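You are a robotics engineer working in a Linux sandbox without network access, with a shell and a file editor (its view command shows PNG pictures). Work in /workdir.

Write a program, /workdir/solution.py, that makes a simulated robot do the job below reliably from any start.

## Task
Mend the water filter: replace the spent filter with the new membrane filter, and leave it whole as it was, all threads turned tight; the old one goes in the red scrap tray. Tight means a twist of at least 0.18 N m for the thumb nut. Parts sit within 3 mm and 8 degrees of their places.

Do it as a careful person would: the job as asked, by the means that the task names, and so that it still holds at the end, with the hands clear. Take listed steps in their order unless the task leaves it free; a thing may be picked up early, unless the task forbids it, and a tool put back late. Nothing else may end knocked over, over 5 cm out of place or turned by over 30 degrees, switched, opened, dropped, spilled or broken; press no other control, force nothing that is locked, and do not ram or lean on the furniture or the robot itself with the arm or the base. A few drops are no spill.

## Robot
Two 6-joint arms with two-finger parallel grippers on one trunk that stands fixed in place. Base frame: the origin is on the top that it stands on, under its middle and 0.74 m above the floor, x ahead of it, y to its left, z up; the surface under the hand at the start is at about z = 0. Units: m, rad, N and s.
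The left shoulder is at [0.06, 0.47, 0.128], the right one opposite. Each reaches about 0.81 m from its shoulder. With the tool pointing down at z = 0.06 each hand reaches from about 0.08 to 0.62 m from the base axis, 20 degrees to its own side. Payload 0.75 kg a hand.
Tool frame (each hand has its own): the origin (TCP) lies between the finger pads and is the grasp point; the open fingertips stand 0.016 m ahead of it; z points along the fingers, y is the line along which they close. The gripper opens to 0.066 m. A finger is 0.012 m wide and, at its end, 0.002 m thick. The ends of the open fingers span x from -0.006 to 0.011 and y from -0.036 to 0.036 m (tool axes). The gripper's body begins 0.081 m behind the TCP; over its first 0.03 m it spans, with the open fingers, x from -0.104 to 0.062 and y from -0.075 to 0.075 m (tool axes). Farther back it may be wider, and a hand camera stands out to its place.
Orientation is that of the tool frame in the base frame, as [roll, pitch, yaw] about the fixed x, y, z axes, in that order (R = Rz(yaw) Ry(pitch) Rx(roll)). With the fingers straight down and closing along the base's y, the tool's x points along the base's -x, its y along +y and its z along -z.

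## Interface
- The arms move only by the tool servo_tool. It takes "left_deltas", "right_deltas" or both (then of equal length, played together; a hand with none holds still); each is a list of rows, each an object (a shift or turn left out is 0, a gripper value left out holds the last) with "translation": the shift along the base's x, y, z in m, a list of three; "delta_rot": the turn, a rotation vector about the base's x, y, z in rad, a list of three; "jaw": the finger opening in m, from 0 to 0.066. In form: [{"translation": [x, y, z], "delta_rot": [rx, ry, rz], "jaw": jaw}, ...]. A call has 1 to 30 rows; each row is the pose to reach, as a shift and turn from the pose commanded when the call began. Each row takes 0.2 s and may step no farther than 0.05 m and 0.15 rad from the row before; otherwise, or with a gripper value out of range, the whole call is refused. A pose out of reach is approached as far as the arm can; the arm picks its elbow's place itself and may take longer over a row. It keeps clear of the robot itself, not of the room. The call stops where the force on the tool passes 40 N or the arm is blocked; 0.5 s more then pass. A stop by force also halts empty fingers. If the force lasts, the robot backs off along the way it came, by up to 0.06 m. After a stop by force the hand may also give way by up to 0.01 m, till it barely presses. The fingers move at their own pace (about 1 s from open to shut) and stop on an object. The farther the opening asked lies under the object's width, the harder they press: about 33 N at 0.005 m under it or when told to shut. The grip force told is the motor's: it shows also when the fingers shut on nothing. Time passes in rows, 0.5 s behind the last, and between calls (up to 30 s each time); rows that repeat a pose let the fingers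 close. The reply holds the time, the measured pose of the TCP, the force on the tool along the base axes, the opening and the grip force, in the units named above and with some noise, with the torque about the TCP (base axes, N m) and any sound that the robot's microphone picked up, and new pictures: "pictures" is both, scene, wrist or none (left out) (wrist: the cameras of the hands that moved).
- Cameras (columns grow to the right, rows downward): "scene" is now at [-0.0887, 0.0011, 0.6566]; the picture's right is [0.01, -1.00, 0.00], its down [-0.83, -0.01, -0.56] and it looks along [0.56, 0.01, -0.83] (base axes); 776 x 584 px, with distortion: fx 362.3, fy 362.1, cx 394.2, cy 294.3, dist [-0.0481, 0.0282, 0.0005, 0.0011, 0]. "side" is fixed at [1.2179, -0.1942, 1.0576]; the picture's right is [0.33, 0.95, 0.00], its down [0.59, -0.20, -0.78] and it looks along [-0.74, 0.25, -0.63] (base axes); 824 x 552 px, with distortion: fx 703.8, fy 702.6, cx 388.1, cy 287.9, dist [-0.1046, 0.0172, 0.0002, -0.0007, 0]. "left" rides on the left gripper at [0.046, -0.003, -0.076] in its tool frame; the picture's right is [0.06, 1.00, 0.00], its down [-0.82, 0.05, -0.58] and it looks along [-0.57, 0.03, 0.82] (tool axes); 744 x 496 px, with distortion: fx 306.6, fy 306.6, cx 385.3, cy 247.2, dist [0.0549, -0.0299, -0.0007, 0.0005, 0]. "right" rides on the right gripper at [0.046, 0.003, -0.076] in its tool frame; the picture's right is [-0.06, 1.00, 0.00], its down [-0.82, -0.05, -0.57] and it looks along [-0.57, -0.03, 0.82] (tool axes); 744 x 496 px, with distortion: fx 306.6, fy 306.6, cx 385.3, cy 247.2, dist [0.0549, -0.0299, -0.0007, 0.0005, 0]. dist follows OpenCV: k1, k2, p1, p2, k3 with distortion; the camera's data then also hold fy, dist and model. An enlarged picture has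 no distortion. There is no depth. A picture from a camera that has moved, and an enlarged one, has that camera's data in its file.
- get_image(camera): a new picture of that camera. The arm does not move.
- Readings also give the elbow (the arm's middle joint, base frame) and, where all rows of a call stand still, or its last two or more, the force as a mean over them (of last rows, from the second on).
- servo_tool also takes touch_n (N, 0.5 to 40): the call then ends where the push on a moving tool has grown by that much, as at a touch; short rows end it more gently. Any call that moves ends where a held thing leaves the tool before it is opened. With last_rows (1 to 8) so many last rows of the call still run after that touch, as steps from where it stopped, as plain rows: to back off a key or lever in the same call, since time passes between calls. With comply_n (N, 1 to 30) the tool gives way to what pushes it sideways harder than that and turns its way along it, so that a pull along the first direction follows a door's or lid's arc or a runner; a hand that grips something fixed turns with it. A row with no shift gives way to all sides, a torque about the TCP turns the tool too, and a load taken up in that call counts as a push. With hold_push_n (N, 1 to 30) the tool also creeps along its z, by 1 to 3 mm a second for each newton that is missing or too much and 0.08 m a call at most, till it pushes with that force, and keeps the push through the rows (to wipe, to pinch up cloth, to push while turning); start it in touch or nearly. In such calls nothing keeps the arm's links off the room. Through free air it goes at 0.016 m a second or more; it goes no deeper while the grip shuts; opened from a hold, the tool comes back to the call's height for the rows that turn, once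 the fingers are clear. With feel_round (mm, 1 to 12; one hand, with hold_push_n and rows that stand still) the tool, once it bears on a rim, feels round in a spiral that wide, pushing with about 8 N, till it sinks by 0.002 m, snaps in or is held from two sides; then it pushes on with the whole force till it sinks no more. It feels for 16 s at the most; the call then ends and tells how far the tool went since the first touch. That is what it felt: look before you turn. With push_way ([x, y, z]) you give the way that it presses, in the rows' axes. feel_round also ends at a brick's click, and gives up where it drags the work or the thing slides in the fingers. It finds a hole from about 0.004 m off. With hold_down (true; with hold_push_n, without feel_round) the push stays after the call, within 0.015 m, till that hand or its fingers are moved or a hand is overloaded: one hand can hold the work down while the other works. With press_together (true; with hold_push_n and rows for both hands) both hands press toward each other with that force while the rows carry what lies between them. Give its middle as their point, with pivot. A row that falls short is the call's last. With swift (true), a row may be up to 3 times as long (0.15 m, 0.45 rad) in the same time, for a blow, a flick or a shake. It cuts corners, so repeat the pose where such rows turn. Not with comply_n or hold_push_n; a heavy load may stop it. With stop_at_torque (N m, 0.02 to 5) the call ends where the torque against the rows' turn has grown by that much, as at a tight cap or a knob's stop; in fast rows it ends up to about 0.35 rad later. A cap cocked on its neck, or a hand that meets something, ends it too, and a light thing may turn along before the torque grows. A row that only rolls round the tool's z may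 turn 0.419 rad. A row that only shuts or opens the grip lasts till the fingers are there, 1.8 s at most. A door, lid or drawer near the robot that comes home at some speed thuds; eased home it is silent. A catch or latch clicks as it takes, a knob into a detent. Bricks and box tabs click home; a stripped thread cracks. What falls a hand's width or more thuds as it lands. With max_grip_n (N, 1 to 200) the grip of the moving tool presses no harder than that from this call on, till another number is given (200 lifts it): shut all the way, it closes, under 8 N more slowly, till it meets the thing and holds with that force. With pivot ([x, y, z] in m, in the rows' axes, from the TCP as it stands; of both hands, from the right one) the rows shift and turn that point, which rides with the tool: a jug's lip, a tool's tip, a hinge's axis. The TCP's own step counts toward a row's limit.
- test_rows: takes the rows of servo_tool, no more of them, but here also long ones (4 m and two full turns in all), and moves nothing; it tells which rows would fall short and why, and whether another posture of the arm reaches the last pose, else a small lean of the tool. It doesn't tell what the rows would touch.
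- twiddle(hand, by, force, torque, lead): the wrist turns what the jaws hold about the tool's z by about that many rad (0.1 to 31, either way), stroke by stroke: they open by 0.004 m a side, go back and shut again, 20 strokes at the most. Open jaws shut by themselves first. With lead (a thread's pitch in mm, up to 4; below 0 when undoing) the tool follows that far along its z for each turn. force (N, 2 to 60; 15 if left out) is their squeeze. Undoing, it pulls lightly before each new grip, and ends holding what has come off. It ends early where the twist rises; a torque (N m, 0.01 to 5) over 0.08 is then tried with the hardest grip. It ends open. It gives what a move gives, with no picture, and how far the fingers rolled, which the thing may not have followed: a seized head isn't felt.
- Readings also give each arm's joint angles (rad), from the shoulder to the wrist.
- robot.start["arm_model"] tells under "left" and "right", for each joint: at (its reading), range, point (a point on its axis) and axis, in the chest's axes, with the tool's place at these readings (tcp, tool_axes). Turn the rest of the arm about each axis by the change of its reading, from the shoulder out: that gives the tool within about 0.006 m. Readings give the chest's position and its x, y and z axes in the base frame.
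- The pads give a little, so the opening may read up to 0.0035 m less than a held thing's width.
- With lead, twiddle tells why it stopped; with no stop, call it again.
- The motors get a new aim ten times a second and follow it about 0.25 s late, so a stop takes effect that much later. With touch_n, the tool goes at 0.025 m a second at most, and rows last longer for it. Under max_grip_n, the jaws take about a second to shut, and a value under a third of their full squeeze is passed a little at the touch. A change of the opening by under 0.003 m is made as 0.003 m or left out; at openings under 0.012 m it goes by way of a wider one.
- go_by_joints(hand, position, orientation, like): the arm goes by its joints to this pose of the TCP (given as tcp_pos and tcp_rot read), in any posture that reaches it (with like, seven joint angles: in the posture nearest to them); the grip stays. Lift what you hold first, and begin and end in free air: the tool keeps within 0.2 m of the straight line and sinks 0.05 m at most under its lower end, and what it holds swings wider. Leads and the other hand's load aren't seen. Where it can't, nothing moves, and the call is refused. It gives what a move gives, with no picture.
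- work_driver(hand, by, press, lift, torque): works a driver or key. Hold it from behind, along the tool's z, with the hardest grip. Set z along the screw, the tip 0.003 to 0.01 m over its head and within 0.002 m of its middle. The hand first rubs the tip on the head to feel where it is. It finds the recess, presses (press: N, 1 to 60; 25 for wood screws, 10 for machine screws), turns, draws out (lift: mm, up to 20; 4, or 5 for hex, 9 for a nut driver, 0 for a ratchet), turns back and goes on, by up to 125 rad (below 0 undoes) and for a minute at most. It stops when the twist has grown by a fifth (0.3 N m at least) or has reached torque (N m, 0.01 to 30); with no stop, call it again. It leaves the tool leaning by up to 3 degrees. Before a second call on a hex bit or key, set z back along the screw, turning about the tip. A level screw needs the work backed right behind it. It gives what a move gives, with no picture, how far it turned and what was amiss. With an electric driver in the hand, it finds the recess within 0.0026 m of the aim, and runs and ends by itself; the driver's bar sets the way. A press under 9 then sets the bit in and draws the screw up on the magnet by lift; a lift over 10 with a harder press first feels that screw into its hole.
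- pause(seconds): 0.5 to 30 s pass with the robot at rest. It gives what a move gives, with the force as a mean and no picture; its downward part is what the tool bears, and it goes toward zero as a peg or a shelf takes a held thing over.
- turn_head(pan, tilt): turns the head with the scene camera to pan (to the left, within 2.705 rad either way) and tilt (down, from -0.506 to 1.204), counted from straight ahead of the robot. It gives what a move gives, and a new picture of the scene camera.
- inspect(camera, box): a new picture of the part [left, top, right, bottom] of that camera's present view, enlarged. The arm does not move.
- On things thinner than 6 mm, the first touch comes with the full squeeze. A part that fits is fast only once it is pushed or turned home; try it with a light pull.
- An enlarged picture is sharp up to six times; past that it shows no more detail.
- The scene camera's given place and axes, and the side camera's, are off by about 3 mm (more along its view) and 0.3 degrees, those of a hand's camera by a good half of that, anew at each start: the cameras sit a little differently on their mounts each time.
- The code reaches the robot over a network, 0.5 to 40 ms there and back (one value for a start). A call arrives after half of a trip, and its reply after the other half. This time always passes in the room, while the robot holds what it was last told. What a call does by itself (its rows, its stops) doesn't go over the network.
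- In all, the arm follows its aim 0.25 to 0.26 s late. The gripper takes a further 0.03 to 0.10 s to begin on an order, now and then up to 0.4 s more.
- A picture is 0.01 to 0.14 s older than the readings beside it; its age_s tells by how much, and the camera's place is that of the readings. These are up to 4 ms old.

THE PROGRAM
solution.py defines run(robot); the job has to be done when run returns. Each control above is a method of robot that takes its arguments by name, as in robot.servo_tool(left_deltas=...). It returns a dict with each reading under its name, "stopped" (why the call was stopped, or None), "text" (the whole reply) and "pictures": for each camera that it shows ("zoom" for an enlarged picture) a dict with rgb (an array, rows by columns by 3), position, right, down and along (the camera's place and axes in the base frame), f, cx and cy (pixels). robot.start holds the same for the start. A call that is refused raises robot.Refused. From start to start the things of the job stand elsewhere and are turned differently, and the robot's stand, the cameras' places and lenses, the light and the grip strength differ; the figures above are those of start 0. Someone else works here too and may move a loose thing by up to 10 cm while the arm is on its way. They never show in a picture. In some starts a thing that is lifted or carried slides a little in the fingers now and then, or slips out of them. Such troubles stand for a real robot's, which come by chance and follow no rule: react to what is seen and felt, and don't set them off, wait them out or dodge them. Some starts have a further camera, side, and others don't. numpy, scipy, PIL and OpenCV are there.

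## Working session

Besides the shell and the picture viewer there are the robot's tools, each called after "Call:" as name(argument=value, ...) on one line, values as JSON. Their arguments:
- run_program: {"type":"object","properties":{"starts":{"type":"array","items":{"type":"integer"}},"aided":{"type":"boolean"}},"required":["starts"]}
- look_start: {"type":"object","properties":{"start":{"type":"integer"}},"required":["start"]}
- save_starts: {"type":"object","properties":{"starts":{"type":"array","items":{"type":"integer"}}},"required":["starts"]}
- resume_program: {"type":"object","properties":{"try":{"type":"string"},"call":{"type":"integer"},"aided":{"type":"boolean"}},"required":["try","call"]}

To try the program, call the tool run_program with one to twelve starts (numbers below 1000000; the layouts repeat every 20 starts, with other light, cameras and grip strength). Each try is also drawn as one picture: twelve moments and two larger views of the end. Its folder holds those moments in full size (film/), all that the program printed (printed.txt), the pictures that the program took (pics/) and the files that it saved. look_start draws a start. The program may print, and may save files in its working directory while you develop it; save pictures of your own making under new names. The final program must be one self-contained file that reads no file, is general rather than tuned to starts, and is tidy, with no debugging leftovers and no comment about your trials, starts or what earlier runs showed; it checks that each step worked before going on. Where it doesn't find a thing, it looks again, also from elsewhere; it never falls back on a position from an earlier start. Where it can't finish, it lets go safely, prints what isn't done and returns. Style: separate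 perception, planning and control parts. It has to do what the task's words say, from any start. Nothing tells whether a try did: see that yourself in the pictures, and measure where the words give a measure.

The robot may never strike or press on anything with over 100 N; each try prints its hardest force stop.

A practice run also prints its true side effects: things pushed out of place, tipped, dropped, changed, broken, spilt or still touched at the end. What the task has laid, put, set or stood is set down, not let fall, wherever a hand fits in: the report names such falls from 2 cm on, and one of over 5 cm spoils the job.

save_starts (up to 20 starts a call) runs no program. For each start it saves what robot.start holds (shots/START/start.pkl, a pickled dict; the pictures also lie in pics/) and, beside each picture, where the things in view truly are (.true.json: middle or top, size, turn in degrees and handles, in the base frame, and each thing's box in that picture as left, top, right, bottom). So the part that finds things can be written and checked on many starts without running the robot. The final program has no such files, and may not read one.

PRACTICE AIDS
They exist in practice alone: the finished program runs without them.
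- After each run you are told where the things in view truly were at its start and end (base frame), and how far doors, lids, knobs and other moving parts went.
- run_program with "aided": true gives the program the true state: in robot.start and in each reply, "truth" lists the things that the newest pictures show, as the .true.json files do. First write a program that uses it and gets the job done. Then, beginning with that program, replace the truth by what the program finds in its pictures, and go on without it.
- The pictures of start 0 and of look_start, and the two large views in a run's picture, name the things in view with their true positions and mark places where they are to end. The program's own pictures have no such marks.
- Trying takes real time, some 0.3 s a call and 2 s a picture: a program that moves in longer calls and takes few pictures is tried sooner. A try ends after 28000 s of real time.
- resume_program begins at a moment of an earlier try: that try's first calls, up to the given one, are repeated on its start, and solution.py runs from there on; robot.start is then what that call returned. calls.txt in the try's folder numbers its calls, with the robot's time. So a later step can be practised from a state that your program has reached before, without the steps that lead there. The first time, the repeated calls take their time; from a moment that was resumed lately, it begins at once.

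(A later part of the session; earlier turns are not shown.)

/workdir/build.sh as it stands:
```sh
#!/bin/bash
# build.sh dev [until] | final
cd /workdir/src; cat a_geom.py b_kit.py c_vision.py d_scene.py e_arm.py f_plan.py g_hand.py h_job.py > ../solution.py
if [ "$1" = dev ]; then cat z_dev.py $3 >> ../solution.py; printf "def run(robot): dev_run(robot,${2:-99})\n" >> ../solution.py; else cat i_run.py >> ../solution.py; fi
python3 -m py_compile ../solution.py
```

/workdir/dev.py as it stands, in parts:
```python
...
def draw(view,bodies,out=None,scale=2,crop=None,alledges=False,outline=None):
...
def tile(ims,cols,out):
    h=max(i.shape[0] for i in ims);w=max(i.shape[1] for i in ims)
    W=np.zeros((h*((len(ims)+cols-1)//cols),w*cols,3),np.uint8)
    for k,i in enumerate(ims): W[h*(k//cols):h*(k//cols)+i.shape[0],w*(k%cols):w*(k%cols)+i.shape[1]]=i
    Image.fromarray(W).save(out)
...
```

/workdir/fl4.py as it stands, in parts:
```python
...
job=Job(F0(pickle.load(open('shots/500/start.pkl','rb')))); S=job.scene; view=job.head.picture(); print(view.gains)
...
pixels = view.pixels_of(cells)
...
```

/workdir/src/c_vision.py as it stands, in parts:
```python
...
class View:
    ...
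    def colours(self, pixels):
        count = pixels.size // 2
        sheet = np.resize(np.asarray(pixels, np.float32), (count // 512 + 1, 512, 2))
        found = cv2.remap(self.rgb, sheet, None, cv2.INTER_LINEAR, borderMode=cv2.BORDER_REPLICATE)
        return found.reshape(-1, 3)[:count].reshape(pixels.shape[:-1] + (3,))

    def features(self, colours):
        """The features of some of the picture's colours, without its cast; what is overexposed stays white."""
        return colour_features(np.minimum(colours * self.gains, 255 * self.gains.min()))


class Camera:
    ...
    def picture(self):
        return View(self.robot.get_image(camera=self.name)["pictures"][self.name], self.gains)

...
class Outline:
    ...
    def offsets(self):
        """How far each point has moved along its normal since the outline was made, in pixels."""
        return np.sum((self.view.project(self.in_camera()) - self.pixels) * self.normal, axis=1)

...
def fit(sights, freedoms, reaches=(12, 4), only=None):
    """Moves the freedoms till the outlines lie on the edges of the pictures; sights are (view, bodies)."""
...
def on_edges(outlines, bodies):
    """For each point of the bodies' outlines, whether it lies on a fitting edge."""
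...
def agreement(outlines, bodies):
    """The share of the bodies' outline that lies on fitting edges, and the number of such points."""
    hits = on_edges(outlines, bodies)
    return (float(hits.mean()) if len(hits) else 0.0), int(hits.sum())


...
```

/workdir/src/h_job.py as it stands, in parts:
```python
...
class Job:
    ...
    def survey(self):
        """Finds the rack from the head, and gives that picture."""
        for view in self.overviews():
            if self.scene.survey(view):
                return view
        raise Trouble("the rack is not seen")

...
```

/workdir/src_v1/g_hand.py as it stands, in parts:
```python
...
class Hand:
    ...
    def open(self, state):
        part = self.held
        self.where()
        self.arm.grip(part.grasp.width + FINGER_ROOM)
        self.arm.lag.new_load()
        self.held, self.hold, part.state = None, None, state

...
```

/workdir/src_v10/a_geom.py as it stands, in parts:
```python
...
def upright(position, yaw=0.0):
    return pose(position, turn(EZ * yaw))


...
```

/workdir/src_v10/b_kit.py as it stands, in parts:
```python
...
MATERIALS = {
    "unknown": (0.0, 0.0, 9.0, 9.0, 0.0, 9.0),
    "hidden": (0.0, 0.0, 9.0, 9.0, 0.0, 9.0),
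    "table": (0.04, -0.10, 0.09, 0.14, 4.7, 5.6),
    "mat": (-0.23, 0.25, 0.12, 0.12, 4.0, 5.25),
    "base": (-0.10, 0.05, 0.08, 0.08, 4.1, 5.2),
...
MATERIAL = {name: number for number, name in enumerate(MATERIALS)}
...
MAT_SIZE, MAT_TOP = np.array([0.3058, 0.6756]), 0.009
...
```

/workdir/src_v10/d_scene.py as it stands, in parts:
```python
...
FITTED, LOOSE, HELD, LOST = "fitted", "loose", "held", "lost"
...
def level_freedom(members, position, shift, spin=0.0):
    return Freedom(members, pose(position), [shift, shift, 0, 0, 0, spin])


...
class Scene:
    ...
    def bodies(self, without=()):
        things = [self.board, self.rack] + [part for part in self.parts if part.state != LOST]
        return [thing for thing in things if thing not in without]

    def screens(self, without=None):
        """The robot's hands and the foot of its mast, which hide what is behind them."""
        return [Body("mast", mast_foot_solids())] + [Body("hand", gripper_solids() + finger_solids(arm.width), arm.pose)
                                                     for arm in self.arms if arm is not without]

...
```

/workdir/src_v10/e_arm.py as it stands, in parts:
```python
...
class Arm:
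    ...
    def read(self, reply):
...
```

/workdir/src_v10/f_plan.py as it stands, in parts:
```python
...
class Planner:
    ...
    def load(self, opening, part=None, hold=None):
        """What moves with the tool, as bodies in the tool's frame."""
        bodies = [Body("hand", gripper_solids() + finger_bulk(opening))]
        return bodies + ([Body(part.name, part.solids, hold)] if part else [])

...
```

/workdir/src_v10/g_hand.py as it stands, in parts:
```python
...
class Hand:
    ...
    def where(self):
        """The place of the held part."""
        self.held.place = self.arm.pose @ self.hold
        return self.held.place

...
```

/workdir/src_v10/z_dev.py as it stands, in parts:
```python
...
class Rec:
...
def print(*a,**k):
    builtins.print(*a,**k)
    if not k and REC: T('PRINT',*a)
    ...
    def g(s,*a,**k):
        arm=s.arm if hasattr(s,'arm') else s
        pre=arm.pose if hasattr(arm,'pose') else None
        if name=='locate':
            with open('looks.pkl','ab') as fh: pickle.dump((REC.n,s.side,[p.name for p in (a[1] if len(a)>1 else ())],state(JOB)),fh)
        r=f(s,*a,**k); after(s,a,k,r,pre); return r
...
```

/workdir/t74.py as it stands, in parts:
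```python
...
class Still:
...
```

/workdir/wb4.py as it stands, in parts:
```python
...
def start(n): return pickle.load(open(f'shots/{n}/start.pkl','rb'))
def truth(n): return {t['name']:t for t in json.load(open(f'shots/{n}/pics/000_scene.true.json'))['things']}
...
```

View /workdir/v/a.png

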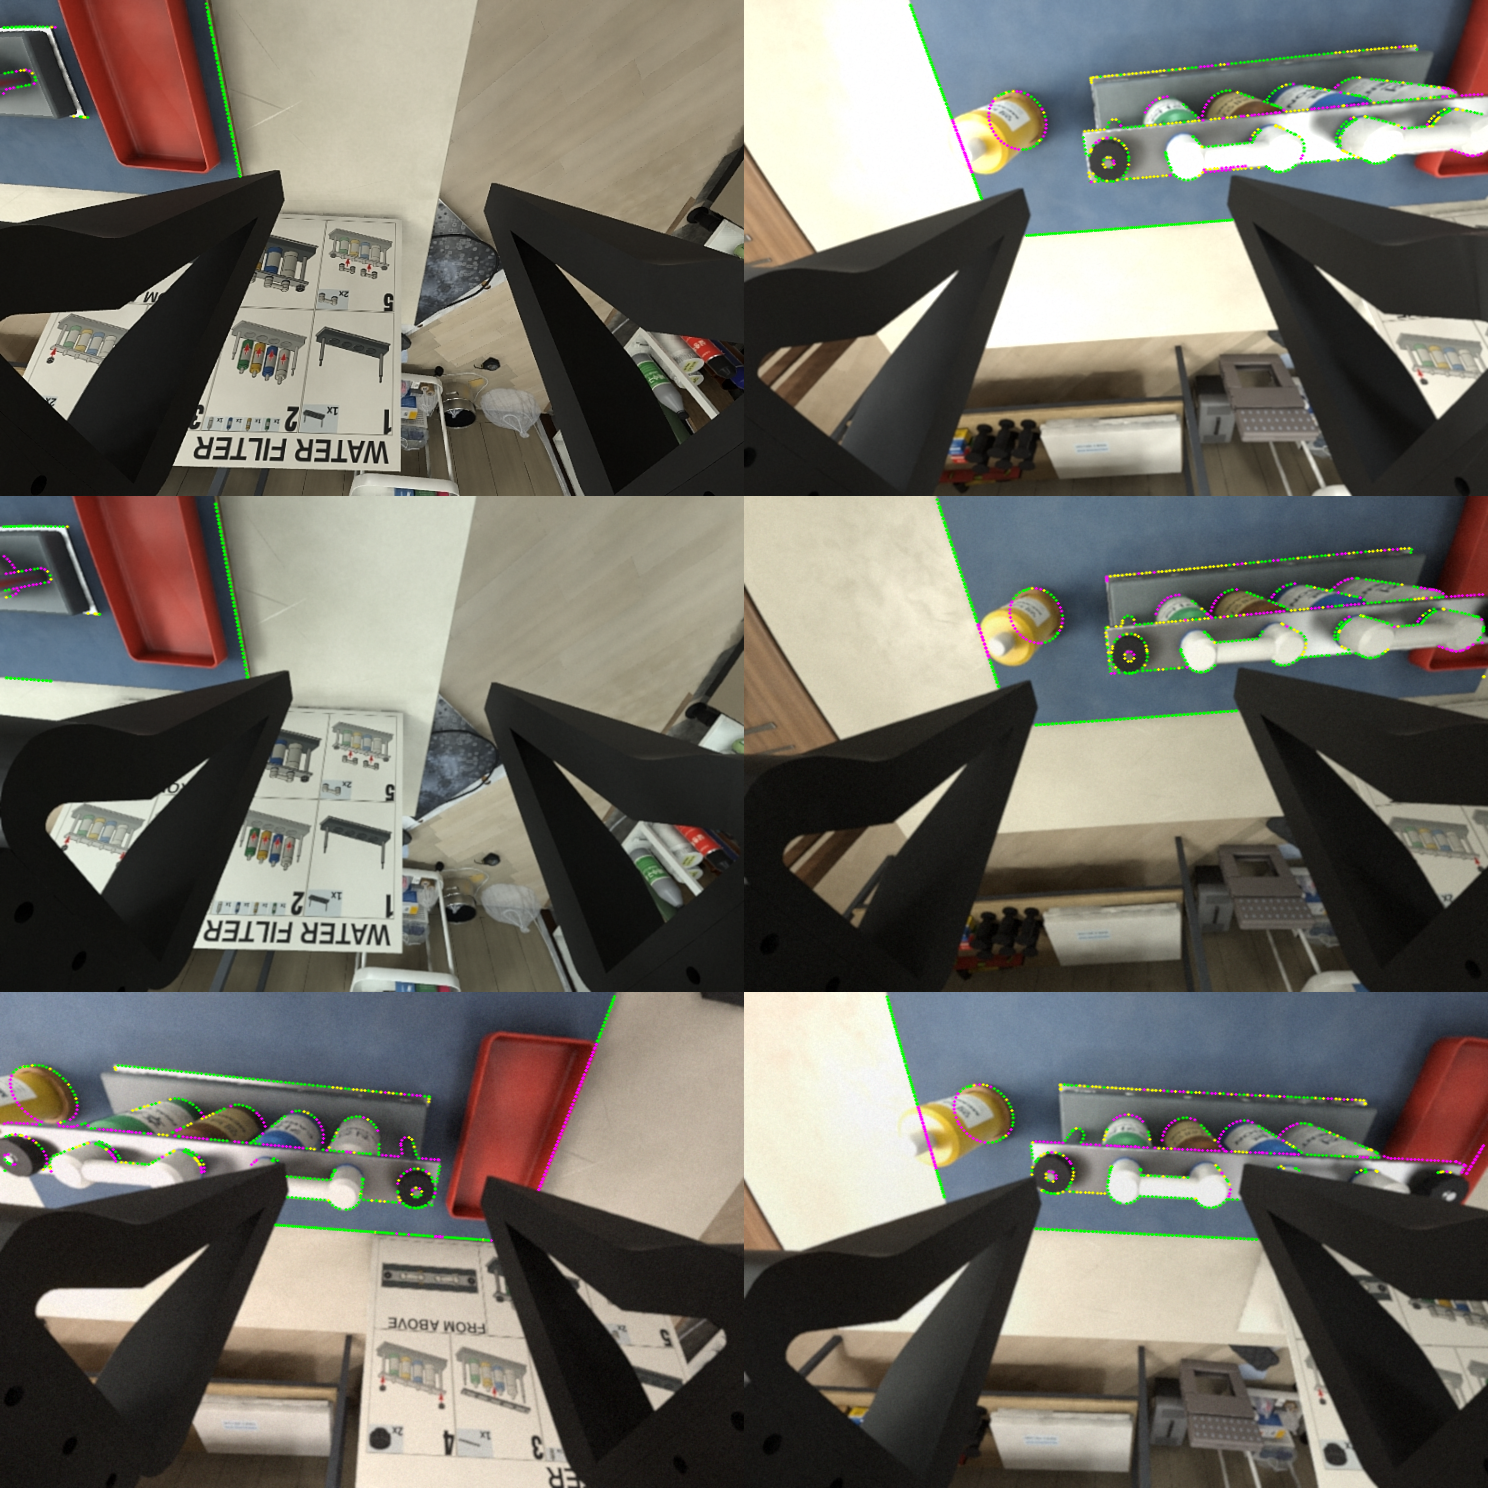

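Call:
run_program(starts=[134,617,500,544])

```text
start 134: the program ran to its end; ended at 85 s after 49 calls; force stops 0; side effects: none; picture: runs/026_start134/film.png
truly, at the start (base frame, m): sediment filter middle [0.32, 0.09, 0.098], turned -90.0 degrees; carbon filter middle [0.32, 0.027, 0.098], turned -90.0 degrees; new membrane filter middle [0.31, -0.265, 0.084], turned -90.0 degrees; polishing filter middle [0.32, -0.099, 0.098], turned -90.0 degrees; clamp bar middle [0.32, -0.005, 0.153], turned -90.0 degrees; thumb nut middle [0.32, 0.145, 0.166], turned -90.0 degrees; pipe link middle [0.32, 0.058, 0.175], turned -90.0 degrees; thumb nut middle [0.32, -0.155, 0.166], turned -90.0 degrees; pipe link middle [0.32, -0.068, 0.175], turned -90.0 degrees; spent filter middle [0.32, -0.036, 0.098], turned -90.0 degrees; filter scrap top [0.31, 0.263, 0.013], turned -90.0 degrees; filter rack middle [0.32, -0.005, 0.093], turned -90.0 degrees; blue kit board middle [0.31, -0.005, 0.012], turned -90.0 degrees; red scrap tray middle [0.31, 0.263, 0.027], turned -90.0 degrees; filter leaflet middle [0.578, 0.325, 0.133], turned -93.0 degrees
truly, at the end (base frame, m): sediment filter middle [0.32, 0.09, 0.098], turned -90.0 degrees; carbon filter middle [0.32, 0.027, 0.098], turned -90.0 degrees; new membrane filter middle [0.31, -0.265, 0.084], turned -90.0 degrees; polishing filter middle [0.32, -0.099, 0.098], turned -90.0 degrees; clamp bar middle [0.32, -0.005, 0.153], turned -90.0 degrees; thumb nut middle [0.32, 0.145, 0.166], turned -90.0 degrees; pipe link middle [0.32, 0.058, 0.175], turned -90.0 degrees; thumb nut middle [0.32, -0.155, 0.166], turned -90.0 degrees; pipe link middle [0.189, -0.278, 0.026], turned -90.0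 degrees; spent filter middle [0.32, -0.036, 0.098], turned -90.0 degrees; filter scrap top [0.31, 0.263, 0.013], turned -90.0 degrees; blue kit board middle [0.31, -0.005, 0.012], turned -90.0 degrees; filter rack middle [0.32, -0.005, 0.093], turned -90.0 degrees; red scrap tray middle [0.31, 0.263, 0.027], turned -90.0 degrees; filter leaflet middle [0.578, 0.325, 0.133], turned -93.0 degrees
calls 49 clock 85.4 real 322

start 617: the program ran to its end; ended at 84 s after 49 calls; force stops 0; side effects: none; picture: runs/026_start617/film.png
truly, at the start (base frame, m): sediment filter middle [0.32, 0.09, 0.098], turned -90.0 degrees; carbon filter middle [0.32, 0.027, 0.098], turned -90.0 degrees; new membrane filter middle [0.354, -0.233, 0.084], turned 38.0 degrees; polishing filter middle [0.32, -0.099, 0.098], turned -90.0 degrees; clamp bar middle [0.32, -0.005, 0.153], turned -90.0 degrees; thumb nut middle [0.32, 0.145, 0.166], turned -90.0 degrees; pipe link middle [0.32, 0.058, 0.175], turned -90.0 degrees; thumb nut middle [0.32, -0.155, 0.166], turned -90.0 degrees; pipe link middle [0.32, -0.068, 0.175], turned -90.0 degrees; spent filter middle [0.32, -0.036, 0.098], turned -90.0 degrees; filter scrap top [0.31, 0.263, 0.013], turned -90.0 degrees; filter rack middle [0.32, -0.005, 0.093], turned -90.0 degrees; blue kit board middle [0.31, -0.005, 0.012], turned -90.0 degrees; red scrap tray middle [0.31, 0.263, 0.027], turned -90.0 degrees; filter leaflet middle [0.58, 0.315, 0.133], turned -89.0 degrees
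truly, at the end (base frame, m): sediment filter middle [0.32, 0.09, 0.098], turned -90.0 degrees; carbon filter middle [0.32, 0.027, 0.098], turned -90.0 degrees; new membrane filter middle [0.354, -0.233, 0.084], turned 38.0 degrees; polishing filter middle [0.32, -0.099, 0.098], turned -90.0 degrees; clamp bar middle [0.32, -0.005, 0.153], turned -90.0 degrees; thumb nut middle [0.32, 0.145, 0.166], turned -90.0 degrees; pipe link middle [0.32, 0.058, 0.175], turned -90.0 degrees; thumb nut middle [0.32, -0.155, 0.166], turned -90.0 degrees; pipe link middle [0.19, -0.266, 0.026], turned -90.0 degrees; spent filter middle [0.32, -0.036, 0.098], turned -90.0 degrees; filter scrap top [0.31, 0.263, 0.013], turned -90.0 degrees; blue kit board middle [0.31, -0.005, 0.012], turned -90.0 degrees; filter rack middle [0.32, -0.005, 0.093], turned -90.0 degrees; red scrap tray middle [0.31, 0.263, 0.027], turned -90.0 degrees; filter leaflet middle [0.58, 0.315, 0.133], turned -89.0 degrees
calls 49 clock 83.8 real 309

start 500: the program ran to its end; ended at 100 s after 59 calls; force stops 0; side effects: none; picture: runs/026_start500/film.png
truly, at the start (base frame, m): sediment filter middle [0.32, 0.09, 0.098], turned -90.0 degrees; carbon filter middle [0.32, 0.027, 0.098], turned -90.0 degrees; new membrane filter middle [0.31, -0.265, 0.084], turned -90.0 degrees; polishing filter middle [0.32, -0.099, 0.098], turned -90.0 degrees; clamp bar middle [0.32, -0.005, 0.153], turned -90.0 degrees; thumb nut middle [0.32, 0.145, 0.166], turned -90.0 degrees; pipe link middle [0.32, 0.058, 0.175], turned -90.0 degrees; thumb nut middle [0.32, -0.155, 0.166], turned -90.0 degrees; pipe link middle [0.32, -0.068, 0.175], turned -90.0 degrees; spent filter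 middle [0.32, -0.036, 0.098], turned -90.0 degrees; filter scrap top [0.31, 0.263, 0.013], turned -90.0 degrees; filter rack middle [0.32, -0.005, 0.093], turned -90.0 degrees; red scrap tray middle [0.31, 0.263, 0.027], turned -90.0 degrees; blue kit board middle [0.31, -0.005, 0.012], turned -90.0 degrees; filter leaflet middle [0.583, 0.344, 0.133], turned -91.0 degrees
truly, at the end (base frame, m): sediment filter middle [0.32, 0.089, 0.098], turned -90.0 degrees; carbon filter middle [0.32, 0.026, 0.098], turned -90.0 degrees; new membrane filter middle [0.31, -0.265, 0.084], turned -90.0 degrees; polishing filter middle [0.32, -0.1, 0.098], turned -90.0 degrees; clamp bar middle [0.32, -0.005, 0.153], turned -90.0 degrees; thumb nut middle [0.32, 0.145, 0.166], turned -90.0 degrees; pipe link middle [0.32, 0.058, 0.175], turned -90.0 degrees; thumb nut middle [0.32, -0.155, 0.166], turned -90.0 degrees; pipe link middle [0.188, -0.275, 0.026], turned -90.0 degrees; spent filter middle [0.32, -0.036, 0.098], turned -90.0 degrees; filter scrap top [0.31, 0.263, 0.013], turned -90.0 degrees; blue kit board middle [0.31, -0.005, 0.012], turned -90.0 degrees; filter rack middle [0.32, -0.005, 0.093], turned -90.0 degrees; red scrap tray middle [0.31, 0.263, 0.027], turned -90.0 degrees; filter leaflet middle [0.583, 0.344, 0.133], turned -91.0 degrees
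calls 59 clock 99.5 real 371

start 544: the program ran to its end; ended at 71 s after 43 calls; force stops 0; side effects: none; picture: runs/026_start544/film.png
truly, at the start (base frame, m): sediment filter middle [0.32, 0.04, 0.098], turned -90.0 degrees; carbon filter middle [0.32, -0.023, 0.098], turned -90.0 degrees; new membrane filter middle [0.31, -0.315, 0.084], turned -90.0 degrees; polishing filter middle [0.32, -0.149, 0.098], turned -90.0 degrees; clamp bar middle [0.32, -0.055, 0.153], turned -90.0 degrees; thumb nut middle [0.32, 0.095, 0.166], turned -90.0 degrees; pipe link middle [0.32, 0.008, 0.175], turned -90.0 degrees; thumb nut middle [0.32, -0.205, 0.166], turned -90.0 degrees; pipe link middle [0.32, -0.118, 0.175], turned -90.0 degrees; spent filter middle [0.32, -0.086, 0.098], turned -90.0 degrees; filter scrap top [0.31, 0.213, 0.013], turned -90.0 degrees; filter rack middle [0.32, -0.055, 0.093], turned -90.0 degrees; blue kit board middle [0.31, -0.055, 0.012], turned -90.0 degrees; filter leaflet middle [0.575, 0.299, 0.133], turned -88.0 degrees; red scrap tray middle [0.31, 0.213, 0.027], turned -90.0 degrees
truly, at the end (base frame, m): sediment filter middle [0.32, 0.039, 0.098], turned -90.0 degrees; carbon filter middle [0.32, -0.024, 0.098], turned -90.0 degrees; new membrane filter middle [0.31, -0.315, 0.084], turned -90.0 degrees; polishing filter middle [0.32, -0.15, 0.098], turned -90.0 degrees; clamp bar middle [0.32, -0.055, 0.153], turned -90.0 degrees; thumb nut middle [0.32, 0.095, 0.166], turned -90.0 degrees; pipe link middle [0.32, 0.008, 0.175], turned -90.0 degrees; thumb nut middle [0.32, -0.205, 0.166], turned -90.0 degrees; pipe link middle [0.109, -0.268, 0.017], turned -90.0 degrees; spent filter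 middle [0.32, -0.087, 0.098], turned -90.0 degrees; filter scrap top [0.31, 0.213, 0.013], turned -90.0 degrees; blue kit board middle [0.31, -0.055, 0.012], turned -90.0 degrees; filter rack middle [0.32, -0.055, 0.093], turned -90.0 degrees; red scrap tray middle [0.31, 0.213, 0.027], turned -90.0 degrees; filter leaflet middle [0.575, 0.299, 0.133], turned -88.0 degrees
calls 43 clock 70.8 real 257
```

```bash
cd /workdir; for s in 134 617 500 544; do echo == $s; grep -E "survey|PRINT|!!|find|label" runs/026_start$s/trace.txt | cut -c1-150; done; python3 - <<'EOF'
import json,os,pickle,collections
C=collections.defaultdict(list)
for n in sorted(map(int,os.listdir('shots'))):
    t={x['name']:x for x in json.load(open(f'shots/{n}/pics/000_scene.true.json'))['things']}
    s=pickle.load(open(f'shots/{n}/start.pkl','rb'))
    C[(tuple(t['blue kit board']['centre'][:2]),t['blue kit board']['yaw'],round(s['left_tcp_pos'][1],1),round(s['right_tcp_pos'][1],1))].append(n)
for k,v in C.items(): print(k,len(v),v[:14],sorted({n%20 for n in v}))
EOF
```

```text
== 134
#1 t0 survey 1 True [319.4 -5.4 0.0] [1.1640905  1.         0.90819156] [ 0.71  0.05 -0.7 ]
#4 t7 survey 2 True [319.4 -5.4 0.0] [1.1640905  1.         0.90819156] [ 0.71  0.05 -0.7 ]
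#5 t9 survey 3 True [319.5 -5.9 0.0] [1.1640905  1.         0.90819156] [ 0.61  0.12 -0.78]
#5 t9    find True loose scrap tray:-
#19 t39    find True loose scrap tray:-
#21 t39    find True loose new filter:-
#21 t39    label +-0 new filter:-
#30 t61      !! servo_tool None pop
#49 t85 PRINT calls 49 clock 85.4 real 322
== 617
#1 t0 survey 1 True [322.5 -7.1 0.0] [1.0963867  1.         0.93581265] [ 0.56  0.01 -0.83]
#4 t7 survey 2 True [322.6 -7.0 0.0] [1.0963867  1.         0.93581265] [ 0.56  0.01 -0.83]
#5 t9 survey 3 True [322.7 -7.7 0.0] [1.0963867  1.         0.93581265] [ 0.61  0.12 -0.78]
#6 t11 survey 4 True [321.4 -6.9 0.0] [1.0963867  1.         0.93581265] [ 0.45 -0.09 -0.89]
#6 t11    find True loose scrap tray:-
#20 t38    find True loose scrap tray:-
#22 t38    find True loose new filter:-
#22 t38    label +-66 new filter:-
#31 t61      !! servo_tool None pop
#49 t84 PRINT calls 49 clock 83.8 real 309
== 500
#1 t0 survey 1 True [322.5 -6.0 0.0] [1.0640262 1.        0.9398264] [ 0.59 -0.05 -0.8 ]
#4 t7 survey 2 True [322.7 -6.1 0.0] [1.0640262 1.        0.9398264] [ 0.59 -0.05 -0.8 ]
#5 t9 survey 3 True [322.5 -6.3 0.0] [1.0594819 1.        0.9398264] [ 0.61  0.12 -0.78]
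#6 t11 survey 4 True [323.1 -6.4 0.0] [1.0594819 1.        0.9398264] [ 0.44 -0.09 -0.89]
#7 t13 survey 5 True [323.3 -6.2 0.0] [1.0594819 1.        0.9398264] [ 0.54 -0.   -0.84]
#7 t13    find True loose scrap tray:-
#21 t41    find False loose scrap tray:-
#23 t47    find True loose scrap tray:-
#25 t47    find True loose new filter:-
#25 t47    label +-0 new filter:-
#43 t79      !! servo_tool None pop
#59 t100 PRINT calls 59 clock 99.5 real 371
== 544
#1 t0 survey 1 True [321.0 -61.2 0.0] [0.98935705 1.         1.0823991 ] [ 0.43 -0.13 -0.9 ]
#1 t0    find True loose scrap tray:-
#15 t28    find True loose scrap tray:-
#17 t28    find True loose new filter:-
#17 t28    label +-0 new filter:-
#26 t48      !! servo_tool None pop
#43 t71 PRINT calls 43 clock 70.8 real 257
((0.31, -0.005), -90.0, 0.1, -0.1) 76 [0, 2, 3, 5, 6, 7, 8, 9, 10, 12, 14, 15, 16, 17] [0, 2, 3, 5, 6, 7, 8, 9, 10, 12, 14, 15, 16, 17, 18, 19]
((0.26, -0.005), -90.0, 0.1, -0.1) 13 [1, 11, 13, 501, 513, 521, 531, 533, 541, 551, 553, 601, 613] [1, 11, 13]
((0.31, -0.055), -90.0, 0.1, -0.1) 1 [4] [4]
((0.31, -0.005), -90.0, 0.2, -0.1) 5 [18, 516, 517, 532, 616] [12, 16, 17, 18]
((0.31, -0.055), -90.0, 0.1, -0.2) 2 [504, 524] [4]
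((0.26, -0.005), -90.0, 0.2, -0.1) 2 [511, 611] [11]
((0.31, -0.055), -90.0, 0.5, -0.2) 2 [544, 604] [4]
```

Call:
save_starts(starts=[620,621,622,623,624,625,626,627,628,629,630,631,632,633,634,635,636,637,638,639])

```text
shots/620: start.pkl, pics/000_scene.true.json, pics/000_right.true.json, pics/000_left.true.json, pics/000_side.true.json
shots/621: start.pkl, pics/000_scene.true.json, pics/000_right.true.json, pics/000_left.true.json, pics/000_side.true.json
shots/622: start.pkl, pics/000_scene.true.json, pics/000_right.true.json, pics/000_left.true.json, pics/000_side.true.json
shots/623: start.pkl, pics/000_scene.true.json, pics/000_right.true.json, pics/000_left.true.json, pics/000_side.true.json
shots/624: start.pkl, pics/000_scene.true.json, pics/000_right.true.json, pics/000_left.true.json, pics/000_side.true.json
shots/625: start.pkl, pics/000_scene.true.json, pics/000_right.true.json, pics/000_left.true.json, pics/000_side.true.json
shots/626: start.pkl, pics/000_scene.true.json, pics/000_right.true.json, pics/000_left.true.json, pics/000_side.true.json
shots/627: start.pkl, pics/000_scene.true.json, pics/000_right.true.json, pics/000_left.true.json, pics/000_side.true.json
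shots/628: start.pkl, pics/000_scene.true.json, pics/000_right.true.json, pics/000_left.true.json, pics/000_side.true.json
shots/629: start.pkl, pics/000_scene.true.json, pics/000_right.true.json, pics/000_left.true.json, pics/000_side.true.json
shots/630: start.pkl, pics/000_scene.true.json, pics/000_right.true.json, pics/000_left.true.json, pics/000_side.true.json
shots/631: start.pkl, pics/000_scene.true.json, pics/000_right.true.json, pics/000_left.true.json, pics/000_side.true.json
shots/632: start.pkl, pics/000_scene.true.json, pics/000_right.true.json, pics/000_left.true.json, pics/000_side.true.json
shots/633: start.pkl, pics/000_scene.true.json, pics/000_right.true.json, pics/000_left.true.json, pics/000_side.true.json
shots/634: start.pkl, pics/000_scene.true.json, pics/000_right.true.json, pics/000_left.true.json, pics/000_side.true.json
shots/635: start.pkl, pics/000_scene.true.json, pics/000_right.true.json, pics/000_left.true.json, pics/000_side.true.json
shots/636: start.pkl, pics/000_scene.true.json, pics/000_right.true.json, pics/000_left.true.json, pics/000_side.true.json
shots/637: start.pkl, pics/000_scene.true.json, pics/000_right.true.json, pics/000_left.true.json, pics/000_side.true.json
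shots/638: start.pkl, pics/000_scene.true.json, pics/000_right.true.json, pics/000_left.true.json, pics/000_side.true.json
shots/639: start.pkl, pics/000_scene.true.json, pics/000_right.true.json, pics/000_left.true.json, pics/000_side.true.json
```

Call:
save_starts(starts=[640,641,642,643,644,645,646,647,648,649,650,651,652,653,654,655,656,657,658,659])

```text
shots/640: start.pkl, pics/000_scene.true.json, pics/000_right.true.json, pics/000_left.true.json, pics/000_side.true.json
shots/641: start.pkl, pics/000_scene.true.json, pics/000_right.true.json, pics/000_left.true.json, pics/000_side.true.json
shots/642: start.pkl, pics/000_scene.true.json, pics/000_right.true.json, pics/000_left.true.json, pics/000_side.true.json
shots/643: start.pkl, pics/000_scene.true.json, pics/000_right.true.json, pics/000_left.true.json, pics/000_side.true.json
shots/644: start.pkl, pics/000_scene.true.json, pics/000_right.true.json, pics/000_left.true.json, pics/000_side.true.json
shots/645: start.pkl, pics/000_scene.true.json, pics/000_right.true.json, pics/000_left.true.json, pics/000_side.true.json
shots/646: start.pkl, pics/000_scene.true.json, pics/000_right.true.json, pics/000_left.true.json, pics/000_side.true.json
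shots/647: start.pkl, pics/000_scene.true.json, pics/000_right.true.json, pics/000_left.true.json, pics/000_side.true.json
shots/648: start.pkl, pics/000_scene.true.json, pics/000_right.true.json, pics/000_left.true.json, pics/000_side.true.json
shots/649: start.pkl, pics/000_scene.true.json, pics/000_right.true.json, pics/000_left.true.json, pics/000_side.true.json
shots/650: start.pkl, pics/000_scene.true.json, pics/000_right.true.json, pics/000_left.true.json, pics/000_side.true.json
shots/651: start.pkl, pics/000_scene.true.json, pics/000_right.true.json, pics/000_left.true.json, pics/000_side.true.json
shots/652: start.pkl, pics/000_scene.true.json, pics/000_right.true.json, pics/000_left.true.json, pics/000_side.true.json
shots/653: start.pkl, pics/000_scene.true.json, pics/000_right.true.json, pics/000_left.true.json, pics/000_side.true.json
shots/654: start.pkl, pics/000_scene.true.json, pics/000_right.true.json, pics/000_left.true.json, pics/000_side.true.json
shots/655: start.pkl, pics/000_scene.true.json, pics/000_right.true.json, pics/000_left.true.json, pics/000_side.true.json
shots/656: start.pkl, pics/000_scene.true.json, pics/000_right.true.json, pics/000_left.true.json, pics/000_side.true.json
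shots/657: start.pkl, pics/000_scene.true.json, pics/000_right.true.json, pics/000_left.true.json, pics/000_side.true.json
shots/658: start.pkl, pics/000_scene.true.json, pics/000_right.true.json, pics/000_left.true.json, pics/000_side.true.json
shots/659: start.pkl, pics/000_scene.true.json, pics/000_right.true.json, pics/000_left.true.json, pics/000_side.true.json
```

Call:
save_starts(starts=[660,661,662,663,664,665,666,667,668,669,670,671,672,673,674,675,676,677,678,679])

```text
shots/660: start.pkl, pics/000_scene.true.json, pics/000_right.true.json, pics/000_left.true.json, pics/000_side.true.json
shots/661: start.pkl, pics/000_scene.true.json, pics/000_right.true.json, pics/000_left.true.json, pics/000_side.true.json
shots/662: start.pkl, pics/000_scene.true.json, pics/000_right.true.json, pics/000_left.true.json, pics/000_side.true.json
shots/663: start.pkl, pics/000_scene.true.json, pics/000_right.true.json, pics/000_left.true.json, pics/000_side.true.json
shots/664: start.pkl, pics/000_scene.true.json, pics/000_right.true.json, pics/000_left.true.json, pics/000_side.true.json
shots/665: start.pkl, pics/000_scene.true.json, pics/000_right.true.json, pics/000_left.true.json, pics/000_side.true.json
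shots/666: start.pkl, pics/000_scene.true.json, pics/000_right.true.json, pics/000_left.true.json, pics/000_side.true.json
shots/667: start.pkl, pics/000_scene.true.json, pics/000_right.true.json, pics/000_left.true.json, pics/000_side.true.json
shots/668: start.pkl, pics/000_scene.true.json, pics/000_right.true.json, pics/000_left.true.json, pics/000_side.true.json
shots/669: start.pkl, pics/000_scene.true.json, pics/000_right.true.json, pics/000_left.true.json, pics/000_side.true.json
shots/670: start.pkl, pics/000_scene.true.json, pics/000_right.true.json, pics/000_left.true.json, pics/000_side.true.json
shots/671: start.pkl, pics/000_scene.true.json, pics/000_right.true.json, pics/000_left.true.json, pics/000_side.true.json
shots/672: start.pkl, pics/000_scene.true.json, pics/000_right.true.json, pics/000_left.true.json, pics/000_side.true.json
shots/673: start.pkl, pics/000_scene.true.json, pics/000_right.true.json, pics/000_left.true.json, pics/000_side.true.json
shots/674: start.pkl, pics/000_scene.true.json, pics/000_right.true.json, pics/000_left.true.json, pics/000_side.true.json
shots/675: start.pkl, pics/000_scene.true.json, pics/000_right.true.json, pics/000_left.true.json, pics/000_side.true.json
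shots/676: start.pkl, pics/000_scene.true.json, pics/000_right.true.json, pics/000_left.true.json, pics/000_side.true.json
shots/677: start.pkl, pics/000_scene.true.json, pics/000_right.true.json, pics/000_left.true.json, pics/000_side.true.json
shots/678: start.pkl, pics/000_scene.true.json, pics/000_right.true.json, pics/000_left.true.json, pics/000_side.true.json
shots/679: start.pkl, pics/000_scene.true.json, pics/000_right.true.json, pics/000_left.true.json, pics/000_side.true.json
```

```bash
cd /workdir; export OMP_NUM_THREADS=1; python3 wb4.py | tail -8; (python3 t74.py 620 9999 0 2 > v/s2.txt 2>&1 & python3 t74.py 620 9999 1 2 > v/s3.txt 2>&1; wait); cat v/s2.txt v/s3.txt | sort -k6,6n | head -4; cat v/s2.txt v/s3.txt | wc -l; grep -h False v/s[23].txt; python3 - <<'EOF'
import re
for l in open('v/s2.txt').readlines()+open('v/s3.txt').readlines():
    m=re.findall(r'\| (\w) (\d) mount (\S+) (\S+)/(\d+)',l)
    if any(x[1]=='0' or float(x[3])<0.72 or int(x[4])<520 for x in m): print(l.strip())
EOF
```

```text
[[ 679.       2.       0.018   -0.034    0.061   -0.058    0.046   -0.068    4.57     5.125  158.    4612.       0.044]
 [ 505.       2.      -0.03     0.03    -0.011    0.004   -0.019    0.004    5.233    5.125   99.    4631.       0.028]
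 [ 525.       1.       0.03    -0.042    0.036   -0.057    0.04    -0.053    5.509    4.945  743.    4006.       0.015]
 [ 543.       1.       0.086   -0.058    0.092   -0.073    0.1     -0.063    5.419    4.768 1178.    3746.       0.014]
 [ 659.       1.       0.054   -0.078    0.058   -0.091    0.065   -0.09     5.525    4.947 1037.    4124.       0.014]
 [ 664.       1.       0.034   -0.006    0.045    0.006    0.049   -0.019    4.479    5.156  141.    3621.       0.013]
 [ 512.       1.       0.098   -0.078    0.104   -0.09     0.109   -0.085    5.468    4.804 1199.    4142.       0.013]
 [ 507.       1.       0.034   -0.002    0.042   -0.024    0.045   -0.008    5.398    4.861 1150.    4146.       0.013]]
644 True board 0.82 rack 0.86 [4.6 0.1] hlrr tray False [5.3 -7.9]  | l 1 mount 4.5 0.80/634 | r 1 mount 2.6 0.80/642 t4
647 True board 0.82 rack 0.87 [-1.3 -2.4] hlrr tray True [-2.1 -3.4]  | l 1 mount 2.8 0.83/810 | r 1 mount 1.4 0.77/622 t4
624 True board 0.82 rack 0.88 [1.9 -3.4] hlrr tray False [2.2 -11.2]  | l 1 mount 4.3 0.76/615 | r 1 mount 1.9 0.80/666 t4
635 True board 0.83 rack 0.88 [-2.0 1.3] hlrr tray True [-2.5 0.5]  | l 1 mount 2.3 0.73/604 | r 1 mount 2.6 0.78/715 t3
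60
624 True board 0.82 rack 0.88 [1.9 -3.4] hlrr tray False [2.2 -11.2]  | l 1 mount 4.3 0.76/615 | r 1 mount 1.9 0.80/666 t4
644 True board 0.82 rack 0.86 [4.6 0.1] hlrr tray False [5.3 -7.9]  | l 1 mount 4.5 0.80/634 | r 1 mount 2.6 0.80/642 t4
640 True board 0.84 rack 0.96 [2.4 2.3] hlrr tray True [2.6 1.4]  | l 1 mount 2.8 0.91/781 | r 1 mount 3.2 0.71/597 t4
665 True board 0.84 rack 0.92 [5.1 -0.1] hlrr tray True [5.6 -1.2]  | l 1 mount 2.5 0.91/726 | r 1 mount 0.7 0.71/567 t3
667 True board 0.83 rack 0.89 [2.5 1.2] hlrr tray True [2.5 0.6]  | l 1 mount 2.1 0.84/793 | r 1 mount 1.3 0.71/617 t5
```

```bash
cd /workdir; export OMP_NUM_THREADS=1; ./build.sh final; tail -12 solution.py; diff v/final_v10.py solution.py; cp solution.py v/final_v11.py; rm -rf src_v11; cp -r src src_v11; python3 - <<'EOF'
import pickle,numpy as np
from PIL import Image
L=lambda n,c: pickle.load(open(f'shots/{n}/start.pkl','rb'))['pictures'][c]['rgb']
ims=[L(624,'scene')[100:480,100:660],L(644,'scene')[100:480,100:660],L(679,'right'),L(664,'left')]
W=np.zeros((380+496,1488,3),np.uint8)
W[:380,:560]=ims[0];W[:380,744:744+560]=ims[1];W[380:,:744]=ims[2];W[380:,744:]=ims[3]
Image.fromarray(W).save('v/a.png')
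EOF
```

```text
                    print(f"While letting go: {trouble}.")


def run(robot):
    job = Job(robot)
    steps = job.steps()
    for number, step in enumerate(steps):
        if not job.perform(*step):
            job.give_up()
            print("Not done: " + "; ".join(text for text, _, _ in steps[number:]) + ".")
            return
    print("The water filter is mended.")
443c443
<         self.gains = white_balance(first["rgb"])
---
>         self.gains = white_balance(first)
448a449,454
>     def turned(self, pan, tilt):
>         """Turns the head that bears this camera, balances its colours anew and gives its picture."""
>         picture = self.robot.turn_head(pan=pan, tilt=tilt)["pictures"][self.name]
>         self.gains = white_balance(picture)
>         return View(picture, self.gains)
> 
459,461c465,471
< def white_balance(rgb):
<     """The gains that take a camera's colour cast out, by a picture that shows the table and the mat."""
<     colours = cv2.resize(np.asarray(rgb), None, fx=0.25, fy=0.25, interpolation=cv2.INTER_AREA).reshape(-1, 3)
---
> def white_balance(picture):
>     """The gains that take a camera's colour cast out, by what a picture shows of the table before the robot.
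>     The cast is the tint that suits both the table's colour and the mat's."""
>     view = View(picture, np.ones(3))
>     seen = apply(inverse(view.place), grid(np.arange(0.05, 0.6, 0.004), np.arange(-0.45, 0.45, 0.004), [0]))
>     pixels = view.project(seen)
>     colours = view.colours(pixels[view.contains(pixels) & (seen[:, 2] > 0.4 * norm(seen))])
463,468c473,480
<     tints = [features[features[:, 2] > darkest, :2] - usual for usual, darkest in PLAIN_COLOURS]
<     tint = np.zeros(2)
<     for spread in np.geomspace(0.1, 0.03, 8):
<         weights = [np.exp(-0.5 * (norm(each - tint) / spread) ** 2) for each in tints]
<         tint = np.mean([(weight @ each + tint) / (weight.sum() + 1) for weight, each in zip(weights, tints)], axis=0)
<     return np.exp(-1.07 * np.array([tint[0], 0, tint[1]], np.float32))
---
>     edges = np.linspace(-0.3, 0.3, 151)
>     tints = (edges[1:] + edges[:-1]) / 2
>     support = np.exp(-0.5 * np.add.outer(tints ** 2, tints ** 2) / 0.12 ** 2)
>     for usual, darkest in PLAIN_COLOURS:
>         counts = np.histogram2d(*(features[features[:, 2] > darkest, :2] - usual).T, [edges, edges])[0]
>         support *= cv2.GaussianBlur(counts, (0, 0), 6) + 0.01
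>     red, blue = tints[list(np.unravel_index(np.argmax(support), support.shape))]
>     return np.exp(-1.07 * np.array([red, 0, blue], np.float32))
2035a2048,2049
> # Pans and tilts from which the head looks again
> HEAD_TURNS = ((0.2, 0.9), (-0.2, 1.1), (0.0, 1.0))
2096a2111,2116
>     def overviews(self):
>         """Pictures of the whole table from the head: as it stands, and then turned to other angles."""
>         yield self.head.picture()
>         for pan, tilt in HEAD_TURNS:
>             yield self.head.turned(pan, tilt)
> 
2099,2102c2119,2122
<         view = self.head.picture()
<         if not self.scene.survey(view):
<             raise Trouble("the rack is not seen")
<         return view
---
>         for view in self.overviews():
>             if self.scene.survey(view):
>                 return view
>         raise Trouble("the rack is not seen")
2105,2108c2125,2126
<         scene = self.scene
<         try:
<             view = self.survey()
<         except Trouble:
---
>         scene, view = self.scene, self.head.picture()
>         if not scene.survey(view):
2158,2160c2176,2178
<         view = self.head.picture()
<         self.scene.register(view)
<         yield view
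---
>         for view in self.overviews():
>             self.scene.register(view)
>             yield view
```

View /workdir/v/a.png

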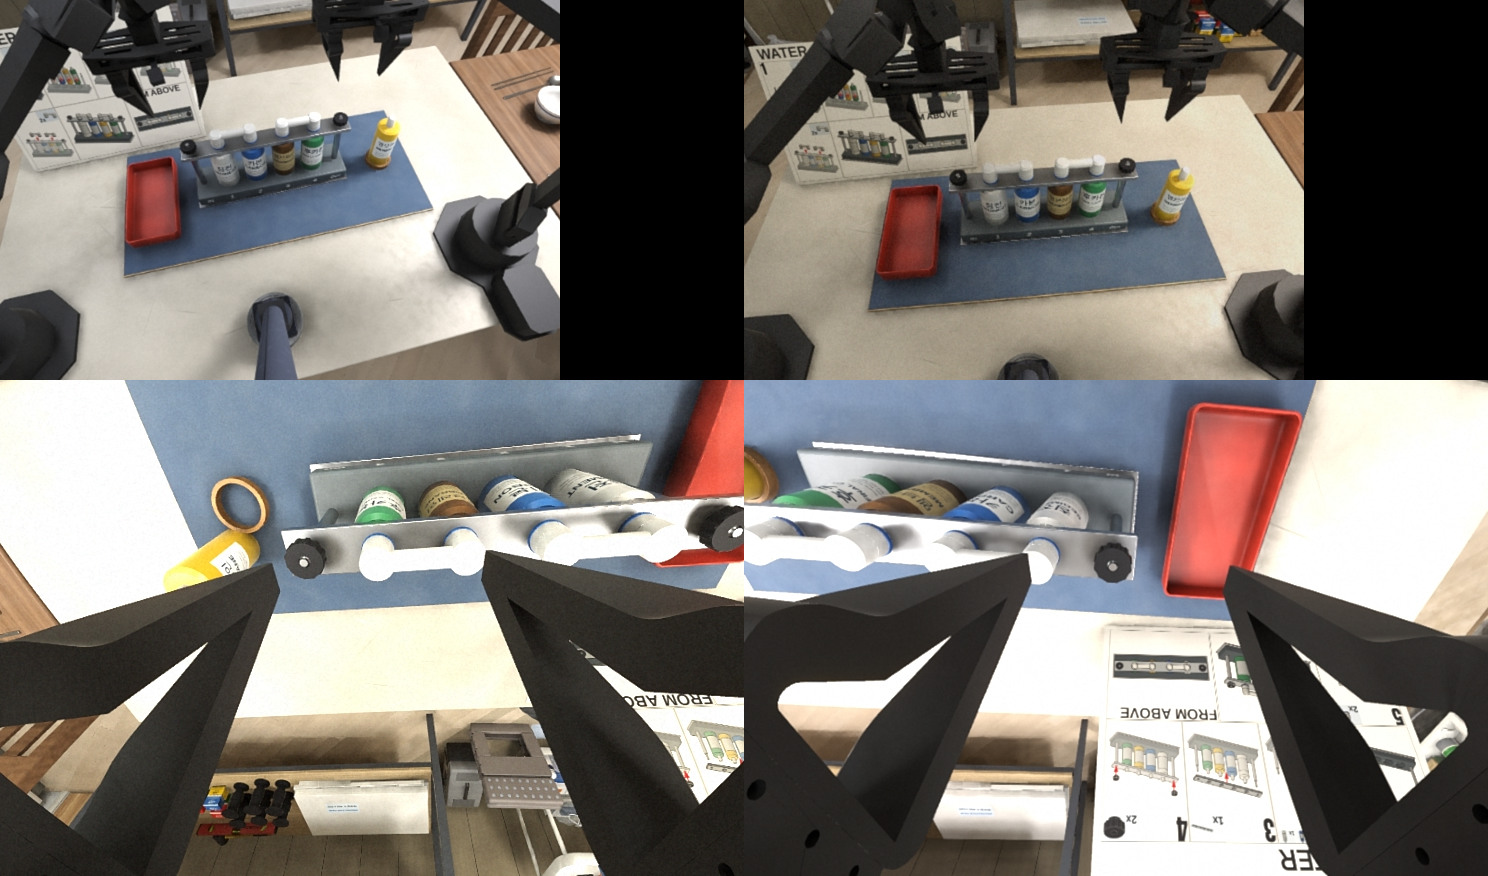

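```bash
cd /workdir; export OMP_NUM_THREADS=1; cat > t76.py <<'EOF'
exec(open('t74.py').read().split("ns=[n")[0])
ims=[];R=[];F=[]
ns=[n for n in sorted(map(int,os.listdir('shots')))][int(B[0])::2]
for n in ns:
    st=start(n); tr=truth(n); job=Job(Still(st)); S=job.scene; view=job.head.picture(); S.survey(view)
    off=S.board.place[:2,3]-tr['blue kit board']['centre'][:2]; row=[n]
    for part,name in ((S.tray,'red scrap tray'),(S.fresh,'new membrane filter')):
        part.place=upright((*(np.array(tr[name]['centre'][:2])+off),MAT_TOP),0); part.state=LOOSE
    for part in (S.tray,S.fresh):
        o=fit([(view,S.bodies()+S.screens())],[level_freedom([part],part.centre,0.002,0.02)],(6,3),[part]); row+=agreement(o,[part])
        if part is S.tray:
            o=o[0]; red=o.sides==MATERIAL['red']; sign=np.where(red[:,0],-1,1)[:,None]
            px=o.pixels+o.normal*(o.offsets()[:,None]+2*sign); f=view.features(view.colours(px)); g=view.features(view.colours(px-4*sign*o.normal))
            F.append((n,f,g,o.sides.copy(),on_edges([o],[part])))
            if n in (624,644,500): ims.append(draw(view,None,scale=4,crop=tuple(np.r_[o.pixels.min(0)-15,o.pixels.max(0)+15].astype(int)),outline=o))
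    R.append(row)
pickle.dump((R,F,ims),open(f'v/tray{B[0]}.pkl','wb'))
EOF
(python3 t76.py 0 & python3 t76.py 1; wait); python3 - <<'EOF'
import pickle,numpy as np
exec(open('dev.py').read())
R=[];F=[];I=[]
for k in (0,1):
    a,b,c=pickle.load(open(f'v/tray{k}.pkl','rb')); R+=a;F+=b;I+=c
R=np.array(R); print(R[np.argsort(R[:,1])[:10]]); print('tray pct',np.percentile(R[:,1],[1,5,25,50,95]),'fresh',np.percentile(R[:,3],[0,1,5,25,50,95]))
f=np.vstack([x[1] for x in F]); g=np.vstack([x[2] for x in F]); h=np.concatenate([x[4] for x in F]); s=np.vstack([x[3] for x in F]); other=np.where(s[:,0]==MATERIAL['red'],s[:,1],s[:,0])
print('inside hit',np.percentile(f[h],[2,25,50,75,98],axis=0).T); print('inside miss',np.percentile(f[~h],[2,25,50,75,98],axis=0).T)
for m in set(other): 
    k=other==m; print(list(MATERIALS)[m],k.sum(),h[k].mean(),'\n miss outside',np.percentile(g[k&~h],[2,25,50,75,98],axis=0).T if (k&~h).any() else '')
tile(I,3,'v/a.png')
EOF
```

```text
[[644.     0.63  32.     0.94  34.  ]
 [604.     0.69  33.     0.89  31.  ]
 [504.     0.75  33.     0.91  30.  ]
 [624.     0.77  37.     0.97  32.  ]
 [ 17.     0.78  53.     1.    42.  ]
 [529.     0.79  59.     1.    38.  ]
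 [  7.     0.79  60.     0.94  33.  ]
 [611.     0.79  61.     0.94  45.  ]
 [524.     0.79  42.     0.95  36.  ]
 [654.     0.8   55.     0.97  36.  ]]
tray pct [0.72 0.79 0.84 0.88 0.97] fresh [0.81 0.83 0.88 0.93 0.95 1.  ]
inside hit [[ 0.69  0.83  0.92  1.05  1.17]
 [-0.28 -0.19 -0.12 -0.09 -0.02]
 [ 4.32  4.63  4.83  4.99  5.23]]
inside miss [[ 0.69  0.86  0.98  1.07  1.28]
 [-0.27 -0.15 -0.11 -0.08 -0.01]
 [ 4.26  4.6   4.76  4.87  5.06]]
table 3114 0.9967886962106616 
 miss outside [[ 0.04  0.05  0.06  0.07  0.07]
 [-0.06 -0.06 -0.05 -0.05 -0.03]
 [ 4.9   4.97  5.05  5.13  5.18]]
mat 7807 0.8337389522223645 
 miss outside [[-0.16 -0.12 -0.1   0.03  0.18]
 [ 0.03  0.14  0.17  0.18  0.2 ]
 [ 3.44  4.22  4.85  4.94  5.09]]
steel 7 1.0 
 miss outside 
```

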